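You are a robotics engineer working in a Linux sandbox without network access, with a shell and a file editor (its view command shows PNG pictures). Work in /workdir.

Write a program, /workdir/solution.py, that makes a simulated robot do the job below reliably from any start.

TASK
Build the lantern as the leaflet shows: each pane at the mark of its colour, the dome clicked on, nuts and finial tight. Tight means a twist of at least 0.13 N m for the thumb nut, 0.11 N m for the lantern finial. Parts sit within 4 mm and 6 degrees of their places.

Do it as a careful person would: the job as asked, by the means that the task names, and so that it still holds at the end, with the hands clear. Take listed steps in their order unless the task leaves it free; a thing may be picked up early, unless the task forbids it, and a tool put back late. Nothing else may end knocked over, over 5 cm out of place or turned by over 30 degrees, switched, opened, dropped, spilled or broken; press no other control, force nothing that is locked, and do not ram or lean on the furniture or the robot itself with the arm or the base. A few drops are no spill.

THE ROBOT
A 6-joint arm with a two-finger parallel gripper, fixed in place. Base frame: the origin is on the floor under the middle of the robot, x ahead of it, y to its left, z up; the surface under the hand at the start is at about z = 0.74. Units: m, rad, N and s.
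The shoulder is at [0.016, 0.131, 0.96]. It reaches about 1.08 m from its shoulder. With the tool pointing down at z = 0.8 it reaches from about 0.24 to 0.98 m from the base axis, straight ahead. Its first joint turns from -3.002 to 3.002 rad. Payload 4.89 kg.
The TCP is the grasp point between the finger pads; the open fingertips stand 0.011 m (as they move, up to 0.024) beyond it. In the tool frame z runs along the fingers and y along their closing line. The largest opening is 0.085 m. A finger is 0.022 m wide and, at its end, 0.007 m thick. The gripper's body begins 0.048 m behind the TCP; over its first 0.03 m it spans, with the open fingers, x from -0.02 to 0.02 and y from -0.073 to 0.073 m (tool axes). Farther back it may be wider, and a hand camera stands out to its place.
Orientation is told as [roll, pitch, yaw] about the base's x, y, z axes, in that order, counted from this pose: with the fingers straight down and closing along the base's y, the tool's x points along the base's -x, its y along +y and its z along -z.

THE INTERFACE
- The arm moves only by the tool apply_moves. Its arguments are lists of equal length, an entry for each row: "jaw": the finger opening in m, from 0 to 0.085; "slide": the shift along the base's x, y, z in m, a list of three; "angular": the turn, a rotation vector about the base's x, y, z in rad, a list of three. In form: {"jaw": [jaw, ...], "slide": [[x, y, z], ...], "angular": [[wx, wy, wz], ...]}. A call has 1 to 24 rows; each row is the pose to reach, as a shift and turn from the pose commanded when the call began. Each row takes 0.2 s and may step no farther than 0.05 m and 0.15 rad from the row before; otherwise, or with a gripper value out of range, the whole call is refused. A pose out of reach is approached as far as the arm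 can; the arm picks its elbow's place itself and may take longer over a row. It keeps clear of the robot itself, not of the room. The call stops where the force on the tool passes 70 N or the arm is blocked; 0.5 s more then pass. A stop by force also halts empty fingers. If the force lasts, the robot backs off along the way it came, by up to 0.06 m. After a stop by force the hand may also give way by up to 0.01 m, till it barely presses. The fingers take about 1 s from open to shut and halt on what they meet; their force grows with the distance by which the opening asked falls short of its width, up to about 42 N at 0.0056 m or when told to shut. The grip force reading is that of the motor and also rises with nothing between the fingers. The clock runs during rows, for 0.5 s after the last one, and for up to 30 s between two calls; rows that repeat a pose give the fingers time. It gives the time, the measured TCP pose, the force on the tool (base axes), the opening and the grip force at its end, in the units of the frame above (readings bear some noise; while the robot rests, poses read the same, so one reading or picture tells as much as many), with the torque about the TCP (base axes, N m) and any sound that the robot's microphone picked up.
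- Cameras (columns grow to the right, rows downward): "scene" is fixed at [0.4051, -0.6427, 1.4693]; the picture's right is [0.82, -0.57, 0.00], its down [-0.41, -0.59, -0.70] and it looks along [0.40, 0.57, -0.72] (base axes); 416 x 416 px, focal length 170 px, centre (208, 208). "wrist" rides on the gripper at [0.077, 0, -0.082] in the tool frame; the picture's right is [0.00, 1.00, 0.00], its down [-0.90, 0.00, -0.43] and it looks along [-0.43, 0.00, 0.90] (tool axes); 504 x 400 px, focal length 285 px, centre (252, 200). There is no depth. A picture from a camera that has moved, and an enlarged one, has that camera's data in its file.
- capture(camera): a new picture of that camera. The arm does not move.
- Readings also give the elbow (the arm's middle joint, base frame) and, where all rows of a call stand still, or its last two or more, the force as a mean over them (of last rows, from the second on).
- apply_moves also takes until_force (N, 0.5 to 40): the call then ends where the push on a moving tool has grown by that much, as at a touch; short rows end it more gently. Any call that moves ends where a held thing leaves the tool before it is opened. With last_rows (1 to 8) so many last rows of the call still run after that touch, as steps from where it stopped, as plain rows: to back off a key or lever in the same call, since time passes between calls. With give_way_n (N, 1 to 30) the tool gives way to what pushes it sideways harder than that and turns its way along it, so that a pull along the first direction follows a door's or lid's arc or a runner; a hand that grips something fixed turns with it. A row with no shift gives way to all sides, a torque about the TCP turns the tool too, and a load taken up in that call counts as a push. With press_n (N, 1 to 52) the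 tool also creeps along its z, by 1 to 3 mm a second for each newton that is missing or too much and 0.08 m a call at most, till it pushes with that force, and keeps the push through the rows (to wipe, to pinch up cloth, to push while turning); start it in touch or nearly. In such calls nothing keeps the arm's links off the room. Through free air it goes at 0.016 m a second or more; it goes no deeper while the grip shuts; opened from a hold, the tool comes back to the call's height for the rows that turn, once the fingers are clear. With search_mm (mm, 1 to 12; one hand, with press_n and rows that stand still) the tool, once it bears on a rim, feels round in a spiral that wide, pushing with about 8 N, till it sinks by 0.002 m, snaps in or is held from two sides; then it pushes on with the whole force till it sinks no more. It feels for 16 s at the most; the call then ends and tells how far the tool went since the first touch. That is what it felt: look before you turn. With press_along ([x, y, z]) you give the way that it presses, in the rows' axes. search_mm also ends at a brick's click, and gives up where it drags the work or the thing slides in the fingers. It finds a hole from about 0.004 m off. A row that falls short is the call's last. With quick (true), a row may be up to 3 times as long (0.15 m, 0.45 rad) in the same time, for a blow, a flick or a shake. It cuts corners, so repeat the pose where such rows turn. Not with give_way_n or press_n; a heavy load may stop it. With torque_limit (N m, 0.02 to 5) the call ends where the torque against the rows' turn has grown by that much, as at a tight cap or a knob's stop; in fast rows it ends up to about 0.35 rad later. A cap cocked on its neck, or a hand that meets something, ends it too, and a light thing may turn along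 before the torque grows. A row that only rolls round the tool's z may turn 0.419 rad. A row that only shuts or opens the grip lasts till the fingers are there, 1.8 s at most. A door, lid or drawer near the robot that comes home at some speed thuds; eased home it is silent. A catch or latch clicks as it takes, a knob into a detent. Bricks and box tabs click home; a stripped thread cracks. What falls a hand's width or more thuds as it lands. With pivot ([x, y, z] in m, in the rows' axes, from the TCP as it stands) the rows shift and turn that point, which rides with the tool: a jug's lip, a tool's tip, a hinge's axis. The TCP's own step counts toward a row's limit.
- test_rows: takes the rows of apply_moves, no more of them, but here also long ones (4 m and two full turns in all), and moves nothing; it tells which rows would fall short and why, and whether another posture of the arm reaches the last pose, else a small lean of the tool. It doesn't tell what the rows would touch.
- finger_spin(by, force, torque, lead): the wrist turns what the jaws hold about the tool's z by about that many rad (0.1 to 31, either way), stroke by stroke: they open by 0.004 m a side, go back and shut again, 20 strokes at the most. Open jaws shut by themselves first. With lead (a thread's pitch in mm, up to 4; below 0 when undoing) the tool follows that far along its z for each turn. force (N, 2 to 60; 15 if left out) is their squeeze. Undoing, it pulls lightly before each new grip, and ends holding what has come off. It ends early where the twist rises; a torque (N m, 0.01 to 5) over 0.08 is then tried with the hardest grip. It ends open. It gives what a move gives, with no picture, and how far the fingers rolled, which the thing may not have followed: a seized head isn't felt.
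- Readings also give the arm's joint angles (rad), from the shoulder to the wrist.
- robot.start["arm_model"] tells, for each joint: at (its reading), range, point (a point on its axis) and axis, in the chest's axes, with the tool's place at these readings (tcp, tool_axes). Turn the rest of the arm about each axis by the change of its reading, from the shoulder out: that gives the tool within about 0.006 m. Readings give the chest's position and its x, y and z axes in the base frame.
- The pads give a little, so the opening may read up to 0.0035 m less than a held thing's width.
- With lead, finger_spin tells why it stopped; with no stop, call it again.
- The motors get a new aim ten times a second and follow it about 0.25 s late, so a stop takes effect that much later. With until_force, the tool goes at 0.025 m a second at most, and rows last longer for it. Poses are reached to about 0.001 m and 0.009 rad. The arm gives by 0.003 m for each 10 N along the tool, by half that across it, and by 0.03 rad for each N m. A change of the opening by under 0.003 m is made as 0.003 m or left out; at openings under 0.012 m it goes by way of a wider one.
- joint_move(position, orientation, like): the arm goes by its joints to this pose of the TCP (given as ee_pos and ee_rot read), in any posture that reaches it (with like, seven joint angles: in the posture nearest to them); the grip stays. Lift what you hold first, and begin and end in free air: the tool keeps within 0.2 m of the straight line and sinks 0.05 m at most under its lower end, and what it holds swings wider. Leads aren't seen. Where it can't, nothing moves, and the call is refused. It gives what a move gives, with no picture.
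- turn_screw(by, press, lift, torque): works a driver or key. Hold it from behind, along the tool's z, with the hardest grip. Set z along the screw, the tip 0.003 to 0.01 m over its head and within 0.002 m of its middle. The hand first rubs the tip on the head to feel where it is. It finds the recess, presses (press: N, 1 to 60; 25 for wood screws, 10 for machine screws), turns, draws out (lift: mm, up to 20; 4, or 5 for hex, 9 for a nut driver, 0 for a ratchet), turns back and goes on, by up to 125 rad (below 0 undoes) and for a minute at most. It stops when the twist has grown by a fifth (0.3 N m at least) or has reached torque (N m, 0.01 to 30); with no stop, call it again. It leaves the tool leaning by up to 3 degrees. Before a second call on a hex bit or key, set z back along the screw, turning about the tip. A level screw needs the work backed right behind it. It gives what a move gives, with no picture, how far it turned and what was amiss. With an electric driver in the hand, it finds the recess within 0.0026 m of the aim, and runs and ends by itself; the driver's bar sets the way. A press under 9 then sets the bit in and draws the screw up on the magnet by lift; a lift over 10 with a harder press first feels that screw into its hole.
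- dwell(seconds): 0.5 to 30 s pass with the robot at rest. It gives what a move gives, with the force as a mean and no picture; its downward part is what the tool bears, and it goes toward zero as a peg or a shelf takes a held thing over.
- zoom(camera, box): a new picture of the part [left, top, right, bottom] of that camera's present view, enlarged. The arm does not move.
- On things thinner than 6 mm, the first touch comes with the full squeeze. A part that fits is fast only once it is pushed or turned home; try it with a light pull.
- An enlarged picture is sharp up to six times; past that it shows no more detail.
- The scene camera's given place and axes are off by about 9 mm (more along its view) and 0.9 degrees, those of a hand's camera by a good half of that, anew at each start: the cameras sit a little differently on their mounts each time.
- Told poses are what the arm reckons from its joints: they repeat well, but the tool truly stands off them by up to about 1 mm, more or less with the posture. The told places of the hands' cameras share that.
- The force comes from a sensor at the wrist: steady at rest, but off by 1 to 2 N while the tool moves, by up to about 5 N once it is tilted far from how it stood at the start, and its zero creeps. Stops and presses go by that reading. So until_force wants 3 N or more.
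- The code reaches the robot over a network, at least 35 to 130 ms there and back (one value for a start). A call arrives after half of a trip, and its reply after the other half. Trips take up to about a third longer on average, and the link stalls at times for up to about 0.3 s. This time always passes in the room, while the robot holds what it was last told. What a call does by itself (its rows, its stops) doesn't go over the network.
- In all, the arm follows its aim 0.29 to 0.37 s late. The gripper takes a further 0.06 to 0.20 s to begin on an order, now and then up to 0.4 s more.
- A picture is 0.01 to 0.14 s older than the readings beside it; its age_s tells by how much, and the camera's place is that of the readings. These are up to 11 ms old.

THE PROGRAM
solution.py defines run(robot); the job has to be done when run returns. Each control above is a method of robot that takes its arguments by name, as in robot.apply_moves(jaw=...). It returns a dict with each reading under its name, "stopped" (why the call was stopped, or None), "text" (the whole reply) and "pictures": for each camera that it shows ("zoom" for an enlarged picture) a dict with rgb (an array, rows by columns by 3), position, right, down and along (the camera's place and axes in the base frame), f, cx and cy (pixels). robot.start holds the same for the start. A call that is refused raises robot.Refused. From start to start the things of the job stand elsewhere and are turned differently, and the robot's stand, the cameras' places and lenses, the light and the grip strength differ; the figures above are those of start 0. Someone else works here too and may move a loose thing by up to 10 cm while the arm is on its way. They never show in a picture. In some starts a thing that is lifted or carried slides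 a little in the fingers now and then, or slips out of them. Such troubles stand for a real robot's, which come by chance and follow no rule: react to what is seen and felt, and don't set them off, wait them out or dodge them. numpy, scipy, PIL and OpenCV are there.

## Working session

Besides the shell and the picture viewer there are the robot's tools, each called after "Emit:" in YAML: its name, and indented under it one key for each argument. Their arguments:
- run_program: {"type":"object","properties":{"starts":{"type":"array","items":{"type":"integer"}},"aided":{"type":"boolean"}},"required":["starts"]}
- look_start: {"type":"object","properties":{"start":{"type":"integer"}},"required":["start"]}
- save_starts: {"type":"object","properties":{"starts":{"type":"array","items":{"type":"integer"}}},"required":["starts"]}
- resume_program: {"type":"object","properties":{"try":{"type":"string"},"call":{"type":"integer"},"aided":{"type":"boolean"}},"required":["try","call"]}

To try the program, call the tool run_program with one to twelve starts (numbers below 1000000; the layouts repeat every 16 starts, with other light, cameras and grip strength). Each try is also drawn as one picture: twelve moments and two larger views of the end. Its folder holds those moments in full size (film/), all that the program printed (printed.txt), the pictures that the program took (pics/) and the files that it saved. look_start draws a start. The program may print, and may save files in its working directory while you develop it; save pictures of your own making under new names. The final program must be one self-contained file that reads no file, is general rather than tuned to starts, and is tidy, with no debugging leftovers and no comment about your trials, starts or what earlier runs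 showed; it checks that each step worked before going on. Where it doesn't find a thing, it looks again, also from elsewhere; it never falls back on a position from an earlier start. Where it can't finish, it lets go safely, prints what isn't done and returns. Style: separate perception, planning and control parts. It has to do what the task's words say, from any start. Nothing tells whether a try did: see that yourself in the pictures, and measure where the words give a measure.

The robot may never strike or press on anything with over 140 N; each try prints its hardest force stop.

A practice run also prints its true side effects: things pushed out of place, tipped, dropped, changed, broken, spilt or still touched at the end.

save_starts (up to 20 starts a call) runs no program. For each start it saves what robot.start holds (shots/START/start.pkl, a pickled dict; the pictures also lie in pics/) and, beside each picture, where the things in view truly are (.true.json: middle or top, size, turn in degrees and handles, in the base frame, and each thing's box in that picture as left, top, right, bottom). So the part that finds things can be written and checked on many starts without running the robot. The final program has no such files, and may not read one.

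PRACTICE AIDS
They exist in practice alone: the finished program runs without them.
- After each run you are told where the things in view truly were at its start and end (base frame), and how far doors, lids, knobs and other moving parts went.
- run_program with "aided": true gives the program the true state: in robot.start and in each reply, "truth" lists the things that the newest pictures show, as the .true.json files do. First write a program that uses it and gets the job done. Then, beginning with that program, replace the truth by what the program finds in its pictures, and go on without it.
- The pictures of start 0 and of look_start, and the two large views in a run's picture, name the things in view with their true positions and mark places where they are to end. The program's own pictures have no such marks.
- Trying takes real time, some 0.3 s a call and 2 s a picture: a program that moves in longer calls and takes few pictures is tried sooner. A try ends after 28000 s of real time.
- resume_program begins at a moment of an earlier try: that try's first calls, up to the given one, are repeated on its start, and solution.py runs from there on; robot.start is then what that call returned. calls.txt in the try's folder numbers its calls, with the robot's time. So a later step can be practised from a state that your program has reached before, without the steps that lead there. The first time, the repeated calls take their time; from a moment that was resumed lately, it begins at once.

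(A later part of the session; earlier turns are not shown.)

```bash
cd /workdir; cat src/b_view.py
```

```text
# ======================================================================
# Perception
# ======================================================================

def ramp(x, zero, one):
    return np.clip((x - zero) / (one - zero), 0, 1).astype(np.float32)


def sample(image, pixels):
    """Interpolated values of an image at an array of (column, row) places."""
    flat = np.clip(pixels.reshape(-1, 2) - 0.5, -9, 9999).astype(np.float32)
    count = len(flat)
    flat = np.vstack([flat, np.zeros((1000 - count % 1000, 2), np.float32)]).reshape(-1, 1000, 2)
    values = cv2.remap(image, flat, None, cv2.INTER_LINEAR, borderMode=cv2.BORDER_REPLICATE)
    return values.reshape((-1,) + image.shape[2:])[:count].reshape(pixels.shape[:-1] + image.shape[2:])


class Camera:
    """What is learnt about a camera: how it truly sits, and how blue it shows the table."""

    def __init__(self):
        self.correction = np.eye(4)
        self.table_blueness = 0.17

    def learn_table_colour(self, views):
        values = np.concatenate([view.blueness()[view.rgb[..., 2] > 40][::7] for view in views])
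        self.table_blueness = np.median(values[values > 0.08])


class View:
    """One picture, with its geometry and its colour maps."""

    def __init__(self, picture, camera, opening=None):
        self.rgb = np.asarray(picture["rgb"], np.uint8)
        self.f, self.centre = picture["f"], np.array([picture["cx"], picture["cy"]])
        u, _, vt = np.linalg.svd(np.stack([picture[k] for k in ("right", "down", "along")], axis=1))
        self.told = pose(picture["position"], u @ vt)
        self.size = np.array(self.rgb.shape[1::-1])
        self.camera, self.opening = camera, opening
        self.load = []      # the solids of a held part

    @property
    def pose(self):
        return self.told @ self.camera.correction

    @property
    def tool(self):
        return self.told @ inverse(CAMERA_MOUNT)

    def project(self, points, camera_pose=None):
        q = transform(inverse(self.pose if camera_pose is None else camera_pose), points)
        return self.centre + self.f * q[..., :2] / np.maximum(q[..., 2:], 5 * MM)

    def on_plane(self, pixels, z):
        rays = np.c_[(pixels - self.centre) / self.f, np.ones(len(pixels))] @ self.pose[:3, :3].T
        eye = self.pose[:3, 3]
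        return eye + rays * ((z - eye[2]) / np.minimum(rays[:, 2:], -0.05))

    def scale(self, point):
        """Pixels per metre at that point."""
        return self.f / max(transform(inverse(self.pose), point)[2], 0.02)

    def cover(self, solids, margin=0):
        """The mask of the pixels that these solids hide."""
        mask = np.zeros(self.rgb.shape[:2], np.uint8)
        for solid in solids:
            corners = np.clip(self.project(solid) - 0.5, -4000, 4000).round().astype(np.int32)
            cv2.fillConvexPoly(mask, cv2.convexHull(corners), 1)
        if margin:
            mask = cv2.dilate(mask, cv2.getStructuringElement(cv2.MORPH_ELLIPSE, (2 * margin + 1,) * 2))
        return mask.astype(np.float32)

    @cached_property
    def finger_distance(self):
        """For each pixel, how many pixels it is from the fingers."""
        fingers = self.cover([transform(self.tool, solid) for solid in finger_solids(self.opening)])
        distance = cv2.distanceTransform(1 - fingers.astype(np.uint8), cv2.DIST_L2, 3)
        return np.minimum(distance, 255).astype(np.uint8)

    def clear(self, solids=(), finger_margin=2 * MM):
        """The mask of the pixels hidden neither by the fingers and their load nor by these solids."""
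        mask = 1 - self.cover(list(solids) + self.load, 2)
        mask *= self.finger_distance > min(finger_margin * self.scale(self.tool[:3, 3]), 200)
        mask[:3] = mask[-3:] = mask[:, :3] = mask[:, -3:] = 0
        return mask

    def smooth(self):
        return cv2.GaussianBlur(self.rgb.astype(np.float32), (0, 0), 0.8)

    def blueness(self):
        r, g, b = cv2.split(self.smooth())
        rest = np.maximum(r, g)
        return (b - rest) / (b + rest + 16)

    @cached_property
    def maps(self):
        r, g, b = cv2.split(self.smooth())
        blueness, usual = self.blueness(), self.camera.table_blueness
        warmth = (r - b) / (r + b + 16)
        hue = (g - b) / np.maximum(r - b, 1)    # 0 for red, 1 for yellow
        bluish = ramp(blueness, 0.25 * usual, 0.6 * usual)
        blue = ramp(blueness, 1.7 * usual, 2.1 * usual)
        green = ramp((g - r) / (g + r + 16), 0.05, 0.2) * ramp(blueness, 0.04, -0.02)
        warm = ramp(warmth, 0.0, 0.15)
        table = bluish * (1 - blue)
        most, least = np.maximum(np.maximum(r, g), b), np.minimum(np.minimum(r, g), b)
        tinted = ramp((most - least) / (most + 16), 0.15, 0.35)
        maps = {
            "table": table, "part": 1 - table, "bluish": bluish, "blue": blue, "green": green,
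            "red": ramp(warmth, 0.15, 0.3) * ramp(hue, 0.52, 0.37),
            "yellow": ramp(warmth, 0.25, 0.45) * ramp(hue, 0.55, 0.7) * (1 - green),
            "brass": warm * ramp(hue, 0.3, 0.45) * (1 - green),
            "wood": warm * (1 - green), "steel": 1 - tinted, "tinted": tinted,
            "wax": (1 - bluish) * (1 - warm) * (1 - green) * ramp(g, 35, 60)}
        return {name: (255 * values + 0.5).astype(np.uint8) for name, values in maps.items()}

    def likeness(self, name, pixels=None):
        """How much these pixels, or all, look like the table, a part, a material or a colour: 0 to 1."""
        return (self.maps[name] if pixels is None else sample(self.maps[name], pixels)) / np.float32(255)


@dataclass
class Edges:
    """Points on a model's edges as one view should show them."""
    view: View
    points: np.ndarray      # in the base frame
    normals: np.ndarray     # outward, in the picture
    sides: tuple = None     # what is expected inside and outside the edge, if that is known
    mirrors: bool = False   # whether the inside may mirror the outside

    def where(self, keep):
        return replace(self, points=self.points[keep], normals=self.normals[keep])

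    def within(self, mask):
        """The points that the mask leaves, thinned out where they crowd."""
        kept = self.where(sample(mask, self.view.project(self.points)) > 0.9)
        cells = (self.view.project(kept.points) // 2).astype(int)
        return kept.where(np.unique(cells, axis=0, return_index=True)[1])

    def evidence(self, shifts, gap):
        """For each shift of the model, how many points have the expected two sides."""
        pixels = self.view.project(self.points + shifts[:, None])
        step = gap * self.normals
        if self.sides is None:
            left, here, right = sample(self.view.smooth(), np.stack([pixels - step, pixels, pixels + step]))
            return ramp((abs(left - here) + abs(right - here)).max(axis=2), 4, 20).sum(axis=1)
        inner, outer = self.sides
        return (self.view.likeness(inner, pixels - step) * self.view.likeness(outer, pixels + step)).sum(axis=1)

    def measure(self, reach):
        """The best edge along each normal: its pixel, and whether there is one."""
        expected = self.view.project(self.points)
        steps = np.arange(-np.ceil(reach) - 5, np.ceil(reach) + 5.1, 0.5)
        line = expected[:, None] + steps[:, None] * self.normals[:, None]
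        along = self.normals[:, None, ::-1] * [1, -1]
        colours = sample(self.view.rgb.astype(np.float32), np.stack([line - along, line, line + along])).mean(axis=0)
        slope = 2 * np.linalg.norm(ndimage.gaussian_filter1d(colours, 2, axis=1, order=1), axis=2)
        support = 1.0
        if self.sides:
            inner, outer = (ndimage.uniform_filter1d(self.view.likeness(side, line), 5, axis=1)
                            for side in self.sides)
            support = np.maximum(inner[:, 4:-16], 0.4 * self.mirrors) * outer[:, 16:-4]
        before, here, after = slope[:, 9:-11], slope[:, 10:-10], slope[:, 11:-9]
        offsets = steps[10:-10]
        is_edge = (here >= before) & (here > after) & (here > 2.5) & (support > 0.3)
        score = is_edge * support * np.sqrt(here) / (1 + (offsets / (reach + 1)) ** 2)
        best = (np.arange(len(score)), score.argmax(axis=1))
        bend = np.minimum(before[best] - 2 * here[best] + after[best], -1e-6)
        offset = offsets[best[1]] + np.clip(0.25 * (before[best] - after[best]) / bend, -0.5, 0.5)
        return expected + offset[:, None] * self.normals, is_edge[best]


class Contour:
    """The outline of a convex solid in a view."""

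    def __init__(self, view, solid):
        pixels = view.project(solid)
        order = cv2.convexHull(pixels.astype(np.float32), returnPoints=False)[:, 0]
        self.corners, self.pixels = solid[order], pixels[order]
        sides = np.roll(self.pixels, -1, axis=0) - self.pixels
        self.lengths = np.linalg.norm(sides, axis=1) + 1e-9
        self.normals = unit(sides[:, ::-1] * [1, -1])

    def contains(self, pixels):
        return (pixels @ self.normals.T < (self.pixels * self.normals).sum(axis=1)).all(axis=1)

    def samples(self, spacing):
        ends = np.cumsum(self.lengths)
        at = np.arange(spacing / 2, ends[-1], spacing)
        side = np.searchsorted(ends, at)
        left = ((ends[side] - at) / self.lengths[side])[:, None]
        following = np.roll(self.corners, -1, axis=0)
        return left * self.corners[side] + (1 - left) * following[side], self.normals[side]


CLOSE_SCALE = 1.3 / MM     # from this scale on, a picture shows creases and reflections


def edge_spacing(view, shape, at):
    return np.clip(view.scale(at[:3, 3]) * max(shape.radius, shape.height / 2) / 30, 2.0, 4.0)


def outline_edges(view, shape, at, sides=("part", "table")):
    """The silhouette of a shape."""
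    spacing = edge_spacing(view, shape, at)
    contours = [Contour(view, transform(at, solid)) for solid in shape.solids]
    points, normals = [], []
    for contour in contours:
        p, n = contour.samples(spacing)
        outside = view.project(p) + 0.3 * n
        keep = ~np.any([other.contains(outside) for other in contours], axis=0)
        points.append(p[keep])
        normals.append(n[keep])
    for rims in shape.windows:
        pair = [Contour(view, transform(at, rim)) for rim in rims]
        for contour, other in (pair, pair[::-1]):
            p, n = contour.samples(spacing)
            keep = other.contains(view.project(p))
            points.append(p[keep])
            normals.append(-n[keep])
    return Edges(view, np.vstack(points), np.vstack(normals), sides,
                 shape.finish == "brass" and view.scale(at[:3, 3]) > CLOSE_SCALE)


def crease_edges(view, shape, at):
    """The creases of a shape that it turns to the camera."""
    spacing = edge_spacing(view, shape, at)
    points, normals = [np.zeros((0, 3))], [np.zeros((0, 2))]
    for line in shape.creases:
        steps = np.diff(view.project(transform(at, line)), axis=0)
        marks = np.r_[0, np.cumsum(np.linalg.norm(steps, axis=1) + 1e-9)]
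        count = max(6, int(marks[-1] / spacing))
        places = (np.arange(count) + 0.5) / count * marks[-1]
        points.append(np.stack([np.interp(places, marks, line[:, k]) for k in range(3)], axis=1))
        normals.append(unit(steps[np.searchsorted(marks, places) - 1, ::-1] * [1, -1]))
    points = np.vstack(points)
    hidden = is_hidden(points, (inverse(at) @ view.pose)[:3, 3], shape.planes)
    return Edges(view, transform(at, points), np.vstack(normals)).where(~hidden)


def visible_edges(view, shape, at, blockers):
    """The silhouette and creases of a shape before any background. blockers holds the
    planes of the solids that may hide it."""
    frame = np.pad(np.ones(view.size[::-1] - 6, np.float32), 3)
    both = [outline_edges(view, shape, at, None).within(frame), crease_edges(view, shape, at).within(frame)]
    return [edges.where(~is_hidden(edges.points, view.pose[:3, 3], blockers)) for edges in both]


def mark_edges(view, at, clear):
    """The borders of the cage's marks; the yellow ones differ too little from brass."""
    result = []
    for colour, looks in (("red", "red"), ("green", "green"), ("blue", "bluish")):
        points, normals = [], []
        for side in np.flatnonzero(np.array(SIDE_COLOURS) == colour):
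            for radius, half_x, half_y in MARKS:
                mark = box((radius - half_x, radius + half_x), (-half_y, half_y), [FLOOR_HEIGHT])
                mark = transform(at @ standing((0, 0, 0), side * 45 * DEG), mark)
                p, n = Contour(view, mark).samples(2.5 * MM * view.scale(mark[0]))
                points.append(p)
                normals.append(n)
        result.append(Edges(view, np.vstack(points), np.vstack(normals), (looks, "brass")).within(clear))
    return result


def motion(twist):
    return pose(twist[3:], rotation(twist[:3]))


def solve(residuals, x, spread, tolerance, weight):
    """Robust Gauss-Newton steps. spread is how far each unknown is expected to be from
    zero; an unknown with no spread stays fixed."""
    x, free = x.copy(), np.flatnonzero(spread)
    for _ in range(4):
        r = residuals(x)
        slopes = np.stack([(residuals(x + 1e-6 * np.eye(len(x))[k]) - r) / 1e-6 for k in free], 1)
        w = weight / (1 + (r / tolerance) ** 2) ** 2
        prior = 1 / spread[free] ** 2
        x[free] -= np.linalg.solve(slopes.T @ (w[:, None] * slopes) + np.diag(prior),
                                   slopes.T @ (w * r) + prior * x[free])
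    return x


@dataclass
class Fit:
    pose: np.ndarray
    share: float    # of the model's visible edge points, those that the pictures bear out
    count: int      # and their number


def fit_edges(edges_at, start, spread, reach, frame=None):
    """Moves a model till its edges lie on those of the pictures.

    edges_at(pose) gives the model's Edges. spread holds the expected turns and shifts
    in frame (by default the base's axes at the model's origin). reach is how far the
    edges may be off at first."""
    frame = pose(start[:3, 3]) if frame is None else frame
    twist, current, share, count = np.zeros(6), start, 0.0, 0
    for distance in np.geomspace(reach, 0.7 * MM, 4):
        matches, total = [], 0
        for edges in edges_at(current):
            total += len(edges.points)
            if len(edges.points):
                scale = edges.view.scale(current[:3, 3])
                pixels, found = edges.measure(max(2.0, distance * scale))
                matches.append((edges.view, transform(inverse(current), edges.points[found]),
                                pixels[found], edges.normals[found] / max(1.0, 0.4 * MM * scale),
                                min(distance * scale, distance / (0.4 * MM))))
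        found = sum(len(match[1]) for match in matches)
        if found < 8:
            return Fit(start, 0.0, 0)

        def moved(x):
            return frame @ motion(x) @ inverse(frame) @ start

        def residuals(x):
            at = moved(x)
            return np.concatenate([((view.project(transform(at, points)) - pixels) * n).sum(axis=1)
                                   for view, points, pixels, n, _ in matches])

        tolerance = max(1.2, 0.7 * max(match[4] for match in matches))
        twist = solve(residuals, twist, np.array(spread, float), tolerance, min(1.0, 80 / found))
        current, count = moved(twist), int((abs(residuals(twist)) < 1.2).sum())
        share = count / total
    return Fit(current, share, count)


def best_shift(edges, centre, shifts, step):
    """Of these shifts, about step apart, the one that the pictures bear out best, and
    the share of the edge points that do."""
    edges = [e for e in edges if len(e.points)]
    if not edges:
        return np.zeros(3), 0.0
    votes = sum(e.evidence(shifts, max(1.5, 0.8 * step * e.view.scale(centre))) for e in edges)
    share = votes / sum(len(e.points) for e in edges)
    lengths = np.linalg.norm(shifts, axis=1)
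    best = np.argmax(share - 0.02 * lengths / max(lengths.max(), step))
    return shifts[best], share[best]


def fit_level(edges_at, guesses, radius, turns, finest=1.5 * MM):
    """Fits a model at a known height, within radius of one of the guesses."""
    step = max(radius / 6, finest)
    grid = np.arange(-round(radius / step), round(radius / step) + 1) * step
    tried = [(best_shift(edges_at(at), at[:3, 3], box(grid, grid, [0]), step), at) for at in guesses]
    (shift, _), at = max(tried, key=lambda entry: entry[0][1])
    return fit_edges(edges_at, shifted(at, shift), (0, 0, 10 * DEG * turns, 0.02, 0.02, 0), 1.5 * step + MM)


def fit_on_table(views, shape, guesses, radius, hidden_by=()):
    """Fits the best of these poses of a shape that rests on the table."""
    masks = [view.clear(hidden_by) for view in views]

    def edges_at(at):
        edges = [outline_edges(view, shape, at).within(clear) for view, clear in zip(views, masks)]
        return edges + [crease_edges(view, shape, at).within(clear) for view, clear in zip(views, masks)
                        if view.scale(at[:3, 3]) > CLOSE_SCALE]

    return fit_level(edges_at, guesses, radius, not shape.is_round or lean_of(guesses[0]) > 20 * DEG)


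def fit_raised(view, shape, guess, radius, hidden_by=()):
    """Fits a shape that may stand before other things."""
    blockers, clear = [planes_of(solid) for solid in hidden_by], view.clear()

    def edges_at(at):
        return [edges.within(clear) for edges in visible_edges(view, shape, at, blockers)]

    if shape is not STUD:
        return fit_level(edges_at, [guess], radius, not shape.is_round, 0.5 * MM)
    # A stud's thread is full of edges; its grey colour tells its outline from them.
    outline, tip = edges_at(guess)
    grid = np.arange(-radius, radius, 0.3 * MM)
    shift, _ = best_shift([outline, tip] + 2 * [replace(outline, sides=("steel", "tinted"))],
                          guess[:3, 3], box(grid, grid, [0]), 0.4 * MM)
    return fit_edges(edges_at, shifted(guess, shift), (0, 0, 0, 0.02, 0.02, 0), 0.7 * MM)


def fit_cage(views, guesses, radius, hidden_by=(), carried=()):
    """Fits the best of these poses of the cage by its marks. hidden_by holds solids
    that stay where they are, carried those that go with the cage, in its frame."""
    def edges_at(at):
        own = [transform(at, solid) for solid in CAGE.solids[1:] + list(carried)]
        return [e for view in views for e in mark_edges(view, at, view.clear(own + list(hidden_by)))]

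    return fit_level(edges_at, guesses, radius, True)


def calibrate(camera, views, cage_pose):
    """Finds how the hand camera truly sits from views of the cage from many sides.
    Returns the cage's refined pose."""
    matches = []
    for view in views:
        fit = fit_cage([view], [cage_pose @ standing((0, 0, 0), a * DEG) for a in (-3, 0, 3)], 0.02)
        clear = view.clear([transform(fit.pose, s) for s in CAGE.solids[1:]], 8 * MM)
        fit = fit_edges(lambda at: mark_edges(view, at, clear), fit.pose, [0.05] * 3 + [0.02] * 3, 2 * MM)
        parts = [(e.points, e.normals) + e.measure(2.5) for e in mark_edges(view, fit.pose, clear)
                 if len(e.points)]
        if fit.count >= 60:
            points, normals, pixels, found = (np.concatenate(p) for p in zip(*parts))
            matches.append((view, transform(inverse(fit.pose), points[found]), pixels[found], normals[found]))
    if len(matches) < len(views) - 1:
        raise Trouble("the cage's marks do not show")

    def cage_at(x):
        return pose(x[6:9]) @ cage_pose @ standing((0, 0, 0), x[9])

    def errors(x):
        return [((view.project(transform(cage_at(x), points), view.told @ motion(x[:6])) - pixels)
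                 * normals).sum(axis=1) for view, points, pixels, normals in matches]

    x, spread = np.zeros(10), np.array([0.01] * 3 + [4 * MM] * 3 + [0.02, 0.02, 0, 0.1])
    for tolerance in (50, 10, 3):
        x = solve(lambda y: np.concatenate(errors(y)), x, spread, tolerance, 0.2)
    if max(np.percentile(abs(e), 70) / view.scale(cage_pose[:3, 3])
           for e, (view, *_) in zip(errors(x), matches)) > 0.8 * MM:
        raise Trouble("the views of the cage disagree")
    camera.correction = motion(x[:6])
    return cage_at(x)
```

```bash
cd /workdir; cat src/b_find.py
```

```text
def largest_patch(mask):
    patches, _ = ndimage.label(mask)
    return patches == 1 + np.bincount(patches.ravel(), minlength=2)[1:].argmax()


def table_outline(picture, height):
    """The corners of the table top, roughly, from the fixed camera's picture."""
    view = View(picture, Camera())
    blueness = view.blueness()
    blue = (blueness > 0.115) & (blueness < 0.3) & (view.rgb[..., 2] > 35)
    pixels = np.argwhere(largest_patch(ndimage.binary_opening(blue, np.ones((5, 5)))))[:, ::-1]
    if len(pixels) < 100:
        raise Trouble("the table does not show")
    return cv2.convexHull(view.on_plane(pixels + 0.5, height)[:, :2].astype(np.float32))


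class FloorMap:
    """The table from above: where it is bare, and where no view shows it."""

    CELL = 3 * MM
    REACH = 1.35

    def __init__(self, views, height):
        self.height = height
        axis = np.arange(-self.REACH, self.REACH, self.CELL)
        self.shown, seen_bare = np.zeros((2, len(axis), len(axis)), np.uint8)
        self.warm = np.zeros(self.shown.shape, np.float32)
        for view in views:
            corners = self.cells(view.on_plane(box((0, view.size[0]), (0, view.size[1]), [0])[:, :2], height))
            (x0, y0), (x1, y1) = np.clip([corners.min(axis=0), corners.max(axis=0)], 0, len(axis))
            if x0 == x1 or y0 == y1:
                continue
            x, y = np.meshgrid(axis[x0:x1], axis[y0:y1], indexing="ij")
            pixels = view.project(np.stack([x, y, np.full(x.shape, height + 4 * MM)], axis=-1))
            shown = sample(view.clear(finger_margin=8 * MM), pixels) > 0.9
            self.shown[x0:x1, y0:y1] += shown
            table = cv2.erode(view.likeness("table"), np.ones((3, 3)))
            seen_bare[x0:x1, y0:y1] += shown & (sample(table, pixels) > 0.6)
            self.warm[x0:x1, y0:y1] += shown * view.likeness("wood", pixels)
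        self.bare = seen_bare > 0.22 * self.shown
        self.warm /= np.maximum(self.shown, 1)

    def cells(self, points):
        return np.round((np.asarray(points)[..., :2] + self.REACH) / self.CELL).astype(int)

    def point(self, cell):
        return np.r_[np.array(cell) * self.CELL - self.REACH, self.height]

    def points(self, mask):
        cells = np.argwhere(mask)
        return np.c_[cells * self.CELL - self.REACH, np.full(len(cells), self.height)]

    def at(self, grid, points):
        cells = np.clip(self.cells(points), 0, len(grid) - 1)
        return grid[cells[..., 0], cells[..., 1]]

    def footprint(self, solids, margin=0.0):
        mask = np.zeros(self.bare.shape, np.uint8)
        for solid in filter(len, solids):
            cv2.fillConvexPoly(mask, cv2.convexHull(self.cells(solid)[:, ::-1].astype(np.int32)), 1)
        return self.distance_to(mask > 0) <= margin

    def distance_to(self, mask):
        return cv2.distanceTransform((~mask).astype(np.uint8), cv2.DIST_L2, 5) * self.CELL

    @cached_property
    def open_space(self):
        """The largest bare patch."""
        robot_foot = self.footprint([circle(0.36)])
        return largest_patch(ndimage.binary_opening(self.bare & ~robot_foot, iterations=4))

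    @cached_property
    def top(self):
        return self.footprint([self.points(self.open_space)])

    @cached_property
    def inside(self):
        """How far each cell is from the table's edge."""
        return self.distance_to(~self.top)

    def covered_on(self, table):
        return (self.shown > 0) & ~self.bare & (table.inside > 0.01)

    @cached_property
    def covered(self):
        return self.covered_on(self)

    def stencils(self, shape, yaw):
        """Averaging kernels for the inside of a shape's footprint and for the rim round it."""
        half = int(shape.radius / self.CELL) + 6
        mask = np.zeros((2 * half + 1, 2 * half + 1), np.uint8)
        for value, solids in ((1, shape.solids), (0, [window[0] for window in shape.windows])):
            for solid in solids:
                cells = np.round(solid @ rotation(UP * yaw).T / self.CELL)[:, 1::-1] + half
                cv2.fillConvexPoly(mask, cv2.convexHull(cells.astype(np.int32)), value)
        core = cv2.erode(mask, np.ones((3, 3)))
        rim = cv2.dilate(mask, np.ones((11, 11))) - cv2.dilate(mask, np.ones((3, 3)))
        return [(kernel / kernel.sum()).astype(np.float32) for kernel in (core, rim)]

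    def matches(self, shape, yaws, covered, count):
        """The poses at which a large shape's footprint best fits the covered cells."""
        cells = np.argwhere(ndimage.binary_opening(covered))
        if not len(cells) or not count:
            return []
        low, high = np.maximum(cells.min(axis=0) - 8, 0), cells.max(axis=0) + 8
        window = np.s_[low[0]:high[0], low[1]:high[1]]
        full = (covered * np.clip(0.5 + self.warm, 0, 1))[window].astype(np.float32)
        best, turn = np.zeros((2,) + full.shape, np.float32)
        for yaw in yaws:
            core, rim = self.stencils(shape, yaw)
            inside = cv2.filter2D(full, -1, core, borderType=cv2.BORDER_CONSTANT)
            around = cv2.filter2D(covered[window].astype(np.float32), -1, rim, borderType=cv2.BORDER_CONSTANT)
            score = inside * inside * inside * (1 - around)
            turn[score > best], best = yaw, np.maximum(best, score)
        poses = []
        while len(poses) < count and best.max() > 0.2:
            x, y = np.unravel_index(best.argmax(), best.shape)
            poses.append(standing(self.point(low + (x, y)), turn[x, y]))
            best[max(x - 15, 0):x + 15, max(y - 15, 0):y + 15] = 0
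        return poses

    def blobs(self, covered):
        """The middles of the covered patches that may be small parts."""
        depth = ndimage.gaussian_filter(self.distance_to(~covered), 1)
        peaks = (depth == ndimage.maximum_filter(depth, 9)) & (depth > 4 * MM) & (depth < 0.03)
        return self.points(peaks)

    @cached_property
    def walls(self):
        """Points of the walls that may stand behind the table's far edges."""
        outside = self.distance_to(self.top)
        ring = (outside > 0.04) & (outside < 0.045)
        points = self.points(ring)
        outward = np.stack([slope[ring] for slope in np.gradient(outside)], axis=1)
        feet = thinned(points[(outward * points[:, :2]).sum(axis=1) > 0], 0.02)
        return np.vstack([feet + z * UP for z in np.arange(0, 0.8, 0.02)])

    @cached_property
    def leaflet(self):
        """Points that fill the leaflet's stand, the largest thing there: a wedge behind its
        straight front edge."""
        filled = self.top & ~self.open_space & (self.shown > 0)
        core = largest_patch(self.distance_to(~filled) > 0.055)
        if core.sum() * self.CELL ** 2 < 0.012:
            return np.zeros((0, 3))
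        paper = filled & (self.distance_to(core) < 0.08)
        rim = self.points(paper & (self.distance_to(self.open_space) < 0.012))
        middle, lines = self.points(paper).mean(axis=0), []
        for angle in bearing(middle) + np.arange(-60, 60, 1.5) * DEG:
            counts, borders = np.histogram(rim @ level(angle), np.arange(0, middle @ level(angle), 0.012))
            lines.append((counts.max(), angle, borders[counts.argmax()] + 0.006))
        _, angle, offset = max(lines)
        frame = standing(offset * level(angle) + self.height * UP, angle)
        local = transform(inverse(frame), self.points(paper))
        ends = np.percentile(local[local[:, 0] < 0.06, 1], [0, 100])
        filling = np.mgrid[-0.008:0.21:0.01, ends[0] - 0.005:ends[1] + 0.015:0.01, 0:0.28:0.01].reshape(3, -1).T
        return transform(frame, filling[filling[:, 2] < 1.4 * filling[:, 0] + 0.012])


def views_of(views, point, count):
    """The views that show this point best: unhidden and from close above."""
    shown = [view for view in views if sample(view.clear(finger_margin=8 * MM), view.project(point)) > 0.9]
    return sorted(shown, key=lambda view: np.linalg.norm(view.pose[:3, 3] - point))[:count]


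def finish_share(views, thing):
    """How much of a thing's silhouette has the colour of its material."""
    masks = [view.cover(thing.solids) * view.clear() for view in views]
    total = sum((mask * view.likeness(thing.shape.finish)).sum() for view, mask in zip(views, masks))
    return total / max(sum(mask.sum() for mask in masks), 1)


def find_cage(views, floor, carried=()):
    """The cage's pose, or None."""
    for guess in floor.matches(CAGE, np.arange(0, 45, 15) * DEG, floor.covered, 3):
        turns = [guess @ standing((0, 0, 0), a * DEG) for a in range(0, 180, 5)]
        for view in views_of(views, guess[:3, 3], 3):
            fit = fit_cage([view], turns, 0.018, carried=carried)
            if fit.share > 0.4 and fit.count > 25:
                return fit.pose
    return None


def pane_colour(view, at):
    """The colour of the pane that a view from the front shows at this pose, or None."""
    face = view.project(transform(at, box([0], np.linspace(-19, 19, 9), np.linspace(60, 90, 7)) * MM))
    shares = {colour: view.likeness(colour, face).mean() for colour in SIDE_COLOURS}
    colour = max(shares, key=shares.get)
    return colour if shares[colour] > 0.4 else None


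def fit_rack(views, guess, radius, hidden_by=()):
    """Fits a rack's outline, leaving out what its panes may hide. Unless one of its ends shows,
    its place along its length stays as it was."""
    hidden_by = [transform(guess, RACK_LOAD), *hidden_by]
    turns = [guess @ standing((0, 0, 0), a * DEG) for a in (-2, 0, 2)]
    fit = fit_on_table(views, RACK, turns, radius, hidden_by)
    lengthwise, on_ends = fit.pose[:3, 1], 0
    for view in views:
        edges = outline_edges(view, RACK, fit.pose).within(view.clear(hidden_by))
        ahead = unit(view.project(edges.points + MM * lengthwise) - view.project(edges.points))
        ends = edges.where(abs((ahead * edges.normals).sum(axis=1)) > 0.7)
        on_ends += ends.measure(1.0)[1].sum() if len(ends.points) else 0
    if on_ends < 6:
        fit.pose = shifted(fit.pose, lengthwise * (lengthwise @ (guess - fit.pose)[:3, 3]))
    return fit


def fit_crown(views, guess, radius, turns=(0, 45)):
    fits = [fit_on_table(views, CROWN, [guess @ standing((0, 0, 0), a * DEG)], radius) for a in turns]
    return max(fits, key=lambda fit: fit.share)


def fit_resting(views, shape, point, radius, hidden_by):
    """Fits a small part near a point of the table in each of the ways in which it can rest."""
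    half = shape.height / 2
    fits = [fit_on_table(views, shape, [pose(point)], radius, hidden_by)]
    for tilt in shape.tilts:
        guesses = [resting(shape, point - min(shape.radius, half) * np.sin(tilt) * level(a), a, tilt)
                   for a in np.arange(0, 360, 20) * DEG]
        fits.append(fit_on_table(views, shape, guesses, max(half - shape.radius, radius), hidden_by))
    return fits


def identify(views, point, shapes, hidden_by=()):
    """Which of these small parts stands or lies at the point: (thing, score)."""
    best = (None, 0.0)
    for shape in shapes:
        if finish_share(views, Thing(Shape("", shape.finish, [disc(6, 4, 16)]), pose(point))) < 0.35:
            continue
        for fit in fit_resting(views, shape, point, 8 * MM, hidden_by):
            thing = Thing(shape, fit.pose)
            score = fit.share * min(1.0, finish_share(views, thing) / 0.6)
            if not thing.upright and shape is not FINIAL:
                score -= 0.08
            if score > best[1]:
                best = (thing, score)
    return best


def find_things(views, table, known, wanted, closer):
    """Finds parts of the wanted shapes (a list, with repeats) among what the known things
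    leave unexplained. table is the map of the whole table; closer(point) gives closer
    views of a point where these leave a doubt."""
    floor, found = FloorMap(views, table.height), []

    def solids():
        return [solid for thing in known + found for solid in thing.solids]

    def unexplained():
        return floor.covered_on(table) & ~floor.footprint(solids() + [table.leaflet], 6 * MM)

    def missing(shape):
        return wanted.count(shape) - sum(thing.shape is shape for thing in found)

    def is_new(point):
        return all(np.linalg.norm((thing.middle - point)[:2]) > 0.02 for thing in known + found)

    for shape, yaws in ((CROWN, range(0, 45, 5)), (DOME, [0]), (RACK, range(0, 180, 3))):
        for _ in range(missing(shape)):
            for guess in floor.matches(shape, np.array(yaws) * DEG, unexplained(), 3):
                near = views_of(views, guess[:3, 3], 4)
                fit = (fit_rack(near, guess, 0.012) if shape is RACK else
                       fit_crown(near, guess, 0.012) if shape is CROWN else
                       fit_on_table(near, shape, [guess], 0.012))
                if fit.share > 0.4:
                    found.append(Thing(shape, fit.pose))
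                    break

    small = [shape for shape in SMALL_PARTS if shape in wanted]
    tall = solids() + [transform(t.pose, RACK_LOAD) for t in known + found if t.shape is RACK]
    guesses = [(*identify(views_of(views, point, 3), point, small, tall), point)
               for point in (floor.blobs(unexplained()) if small else [])]
    for thing, score, point in sorted(guesses, key=lambda guess: -guess[1]):
        if score > 0.1 and any(map(missing, small)) and is_new(thing.middle):
            if score < 0.7 or not missing(thing.shape):
                thing, score = identify(closer(point), point, list(filter(missing, small)), tall)
            if score > 0.55 and is_new(thing.middle):
                found.append(thing)
    return found


def colour_patch(view, colour, table, hidden_by):
    """The mask of the largest patch of a colour that lies over the table and is no known thing."""
    mask = view.likeness(colour) * view.clear(hidden_by) > 0.5
    mask[mask] = table.at(table.top, view.on_plane(np.argwhere(mask)[:, ::-1] + 0.5, table.height))
    return largest_patch(ndimage.binary_closing(mask, iterations=3))


def patch_middle(view, patch, z):
    """Where a patch is, taken at that height, and its area there."""
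    middle = view.on_plane(np.argwhere(patch)[:, ::-1].mean(axis=0, keepdims=True) + 0.5, z)[0]
    return middle, patch.sum() / view.scale(middle) ** 2


def match_pane(views, patches, start, turns, shifts, hidden_by):
    """The pose at which a pane best covers these patches, by a narrowing random search. It begins
    with the pane's middle at start, and turns and shifts it only about and along the marked axes."""
    def overlap():
        points, common, union = middles[:, None] + face @ axes.transpose(0, 2, 1), 0.0, 1.0
        for view, patch, mask in zip(views, patches, masks):
            slant = abs(axes[:, :, 0] @ unit(start[:3, 3] - view.pose[:3, 3])) + 0.05
            area = 52 * 100 * slant * (MM * view.scale(start[:3, 3])) ** 2
            covered, clear = (area[:, None] * sample(mask, view.project(points)).mean(axis=1)).T
            common, union = common + covered, union + clear + patch.sum() - covered
        return common / union

    def scatter(spread, marked):
        return random.normal(0, spread, middles.shape) * marked @ start[:3, :3].T

    face = box([0], np.linspace(-22, 22, 5), np.linspace(-45, 45, 9)) * MM
    masks = [np.dstack([patch, view.clear(hidden_by)]) for view, patch in zip(views, patches)]
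    random, middles = np.random.default_rng(0), np.tile(start[:3, 3], (4000, 1))
    axes = rotation(scatter(2.0, turns)) @ start[:3, :3]
    for spread in np.geomspace(1, 0.08, 12):
        middles = middles + scatter(0.012 * spread, shifts)
        axes = rotation(scatter(0.25 * spread, turns)) @ axes
        best = np.argsort(-overlap())[:100].repeat(20)
        middles, axes = middles[best], axes[best]
    return pose(middles[0], axes[0]) @ pose(-PANE.height / 2 * UP)


def settled(at, height):
    """A loose pane's pose with its top end uppermost, and square on the table if it nearly is so."""
    at = at if at[2, 2] > 0 else at @ PANE_END_FOR_END
    steepest = at[:3, abs(at[2, :3]).argmax()]
    turn = rotation_between(steepest * np.sign(steepest[2]), UP)
    if np.linalg.norm(turn) < 3 * DEG:
        middle = pose(Thing(PANE, at).middle)
        at = middle @ pose(axes=rotation(turn)) @ inverse(middle) @ at
    above = Thing(PANE, at).vertices[:, 2].min() - height
    return shifted(at, -above * UP) if above < 2.5 * MM else at


def fit_loose_pane(views, colour, table, known, middle, hidden_by):
    """Fits a pane near that middle: turned any way, or tipped over in the slot of a rack."""
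    def against_table(at):
        return [outline_edges(view, PANE, at).within(view.clear(hidden_by)) for view in views]

    def all_round(at):
        return [visible_edges(view, PANE, at, blockers)[0].within(view.clear()) for view in views]

    near = [thing for thing in known if np.linalg.norm(thing.position - middle) < 0.3]
    blockers = [planes_of(solid) for thing in near for solid in thing.solids]
    patches = [colour_patch(view, colour, table, hidden_by) for view in views]
    ways, fits = [(pose(middle), np.ones(3), np.ones(3))], []
    for rack in near:
        aside, along, above = transform(inverse(rack.pose), middle)
        if rack.shape is RACK and abs(aside) < 0.07:
            ways.append((rack.pose @ pose([0, along, above]), np.array([1, 0, 0]), np.array([0, 1, 1])))
    for start, turns, shifts in ways:
        at = match_pane(views, patches, start, turns, shifts, hidden_by)
        for edges_at, reach in ((against_table, 5 * MM), (all_round, 2 * MM)):
            fit = fit_edges(edges_at, at, np.r_[0.1 * turns + 0.01, 0.01 * shifts + 0.3 * MM], reach,
                            pose(Thing(PANE, at).middle, start[:3, :3]))
            at = fit.pose
        fits.append(fit)
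    return max(fits, key=lambda fit: fit.share)


def find_pane(views, table, known, colour, closer):
    """The pose of a loose pane, whether it lies, stands or leans; None if none shows."""
    hidden_by = [solid for solid in [table.leaflet] + [s for thing in known for s in thing.solids] if len(solid)]
    patches = [(view, colour_patch(view, colour, table, hidden_by)) for view in views]
    seen = [patch_middle(view, patch, table.height + 0.03) for view, patch in patches if patch.any()]
    middle, area = max(seen, key=lambda entry: entry[1], default=(None, 0.0))
    views = closer(middle) if area > 0.025 ** 2 else []
    if len(views) < 2:
        return None
    fit = fit_loose_pane(views, colour, table, known, middle, hidden_by)
    return settled(fit.pose, table.height) if fit.share > 0.6 and fit.count > 50 else None


def fit_thing(views, thing, radius, hidden_by):
    """Fits a thing that should be within radius of where it was."""
    if thing.seat:
        return fit_raised(views[0], thing.shape, thing.pose, radius, hidden_by)
    if thing.shape is PANE:
        return fit_raised(views[0], PANE, thing.pose, 3 * MM, hidden_by)
    if thing.shape is CAGE:
        return fit_cage(views, [thing.pose], radius, hidden_by)
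    if thing.shape is RACK:
        return fit_rack(views, thing.pose, radius, hidden_by)
    fit = fit_on_table(views, thing.shape, [thing.pose], radius, hidden_by)
    if thing.shape in SMALL_PARTS and fit.share < 0.85:     # it may have rolled or tipped
        below = np.r_[thing.middle[:2], thing.vertices[:, 2].min()]
        other = max(fit_resting(views, thing.shape, below, radius, hidden_by), key=lambda fit: fit.share)
        if other.share > max(fit.share + 0.1, 0.7):
            return other
    return fit


def fit_in_hand(view, shape, hold, lifted):
    """Fits a held part. While it rests its height is known; once lifted it may have
    slid up or down. The crown, held at its rim, may also have turned any way, and a pane that
    is held by its edges may have swung."""
    def edges_at(at):
        return visible_edges(view, shape, at, fingers)

    def fit_from(start):
        if shape is CROWN:
            fits = [fit_edges(edges_at, start @ standing((0, 0, 0), turn * DEG),
                              [2 * DEG] * 3 + [2 * MM, 0.6 * MM, 2 * MM], 4 * MM, pads) for turn in (0, -3, 3)]
            return max(fits, key=lambda fit: fit.count)
        if shape is PANE:
            return fit_edges(edges_at, start, (0, 3 * DEG, 0, 3 * MM, 0.3 * MM, 3 * MM), 3 * MM, pads)
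        spread = (0.15 * MM, 0.15 * MM, 2 * MM) if lifted else (1.5 * MM, 0.6 * MM, 0.1 * MM)
        return fit_edges(edges_at, start, (0, 0.3 * DEG, 0, *spread), 2 * MM, pads)

    fingers = [planes_of(transform(view.tool, solid)) for solid in finger_solids(view.opening)]
    expected, pads = view.tool @ hold, view.tool @ pose([0, 0, 0.012])
    best = fit_from(expected)
    for slide in (0, -5, 5, -10, 10) if lifted else ():
        start = shifted(expected, slide * MM * UP)
        nearby = np.arange(-2.5, 2.6, 0.5)[:, None] * MM * UP
        fit = fit_from(shifted(start, best_shift(edges_at(start), start[:3, 3], nearby, 0.5 * MM)[0]))
        if fit.share > best.share + 0.05:
            best = fit
    return best


class Scene:
    """What is known of the table and of the things on it."""

    def __init__(self, height):
        self.height = height
        self.floor = None
        self.things = []
        self.held = None        # the thing in the hand
        self.hold = None        # and its pose in the tool frame

    @property
    def cage(self):
        return self.all(CAGE)[0]

    @property
    def surroundings(self):
        return np.zeros((0, 3)) if self.floor is None else np.vstack([self.floor.walls, self.floor.leaflet])

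    def all(self, shape):
        return [thing for thing in self.things if thing.shape is shape]

    def on(self, seat):
        return [thing for thing in self.things if thing.seat is seat]

    def is_vacant(self, seat, place):
        return all(np.linalg.norm(thing.position - place[:3, 3]) > 0.025 for thing in self.on(seat))

    def family(self, thing):
        """All that stands on the table in one piece with this thing."""
        return [other for other in self.things if other.root is thing.root]

    def carried(self, thing):
        """The solids of all that a thing on the table carries, in its frame."""
        return [transform(inverse(thing.pose), solid) for other in self.family(thing)
                if other is not thing for solid in other.solids]

    def move(self, thing, to):
        """Notes a thing's new pose; what it carries goes along."""
        change = to @ inverse(thing.pose)
        for carried in self.on(thing):
            self.move(carried, change @ carried.pose)
        thing.pose = to

    def refit(self, thing, views, radius=0.012):
        """Updates a thing's pose from new views; returns whether they show it there."""
        fit = fit_thing(views, thing, radius, self.hiding(views[0], thing))
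        if fit.share < (0.8 if thing.shape is STUD else 0.5) or fit.count < 20:
            return False
        self.move(thing, fit.pose)
        return True

    def shows(self, thing, view):
        """Whether the view shows a thing where it is thought to be."""
        is_pane = thing.shape is PANE
        if is_pane and pane_colour(view, thing.pose) != thing.colour:
            return False
        if is_pane and thing.seat is self.cage:     # the posts hide its edges
            return True
        share, play = (0.75, 4 * MM) if is_pane else (0.5, 2.5 * MM)
        fit = fit_thing([view], thing, 3 * MM, self.hiding(view, thing))
        return fit.share > share and fit.count > 30 and apart(fit.pose, thing.pose) < play

    def hiding(self, view, thing):
        """The solids of the other things that may stand in front of this one, but for thin rods."""
        solids, eye = [], view.pose[:3, 3]
        for other in self.things:
            if other is not thing and other is not self.held:
                gap = np.linalg.norm((other.position - thing.position)[:2])
                if gap < other.shape.radius + thing.shape.radius + np.linalg.norm((eye - thing.position)[:2]):
                    solids += [solid for solid in other.solids if np.ptp(solid[:, :2], axis=0).max() > 6 * MM]
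        return solids
```

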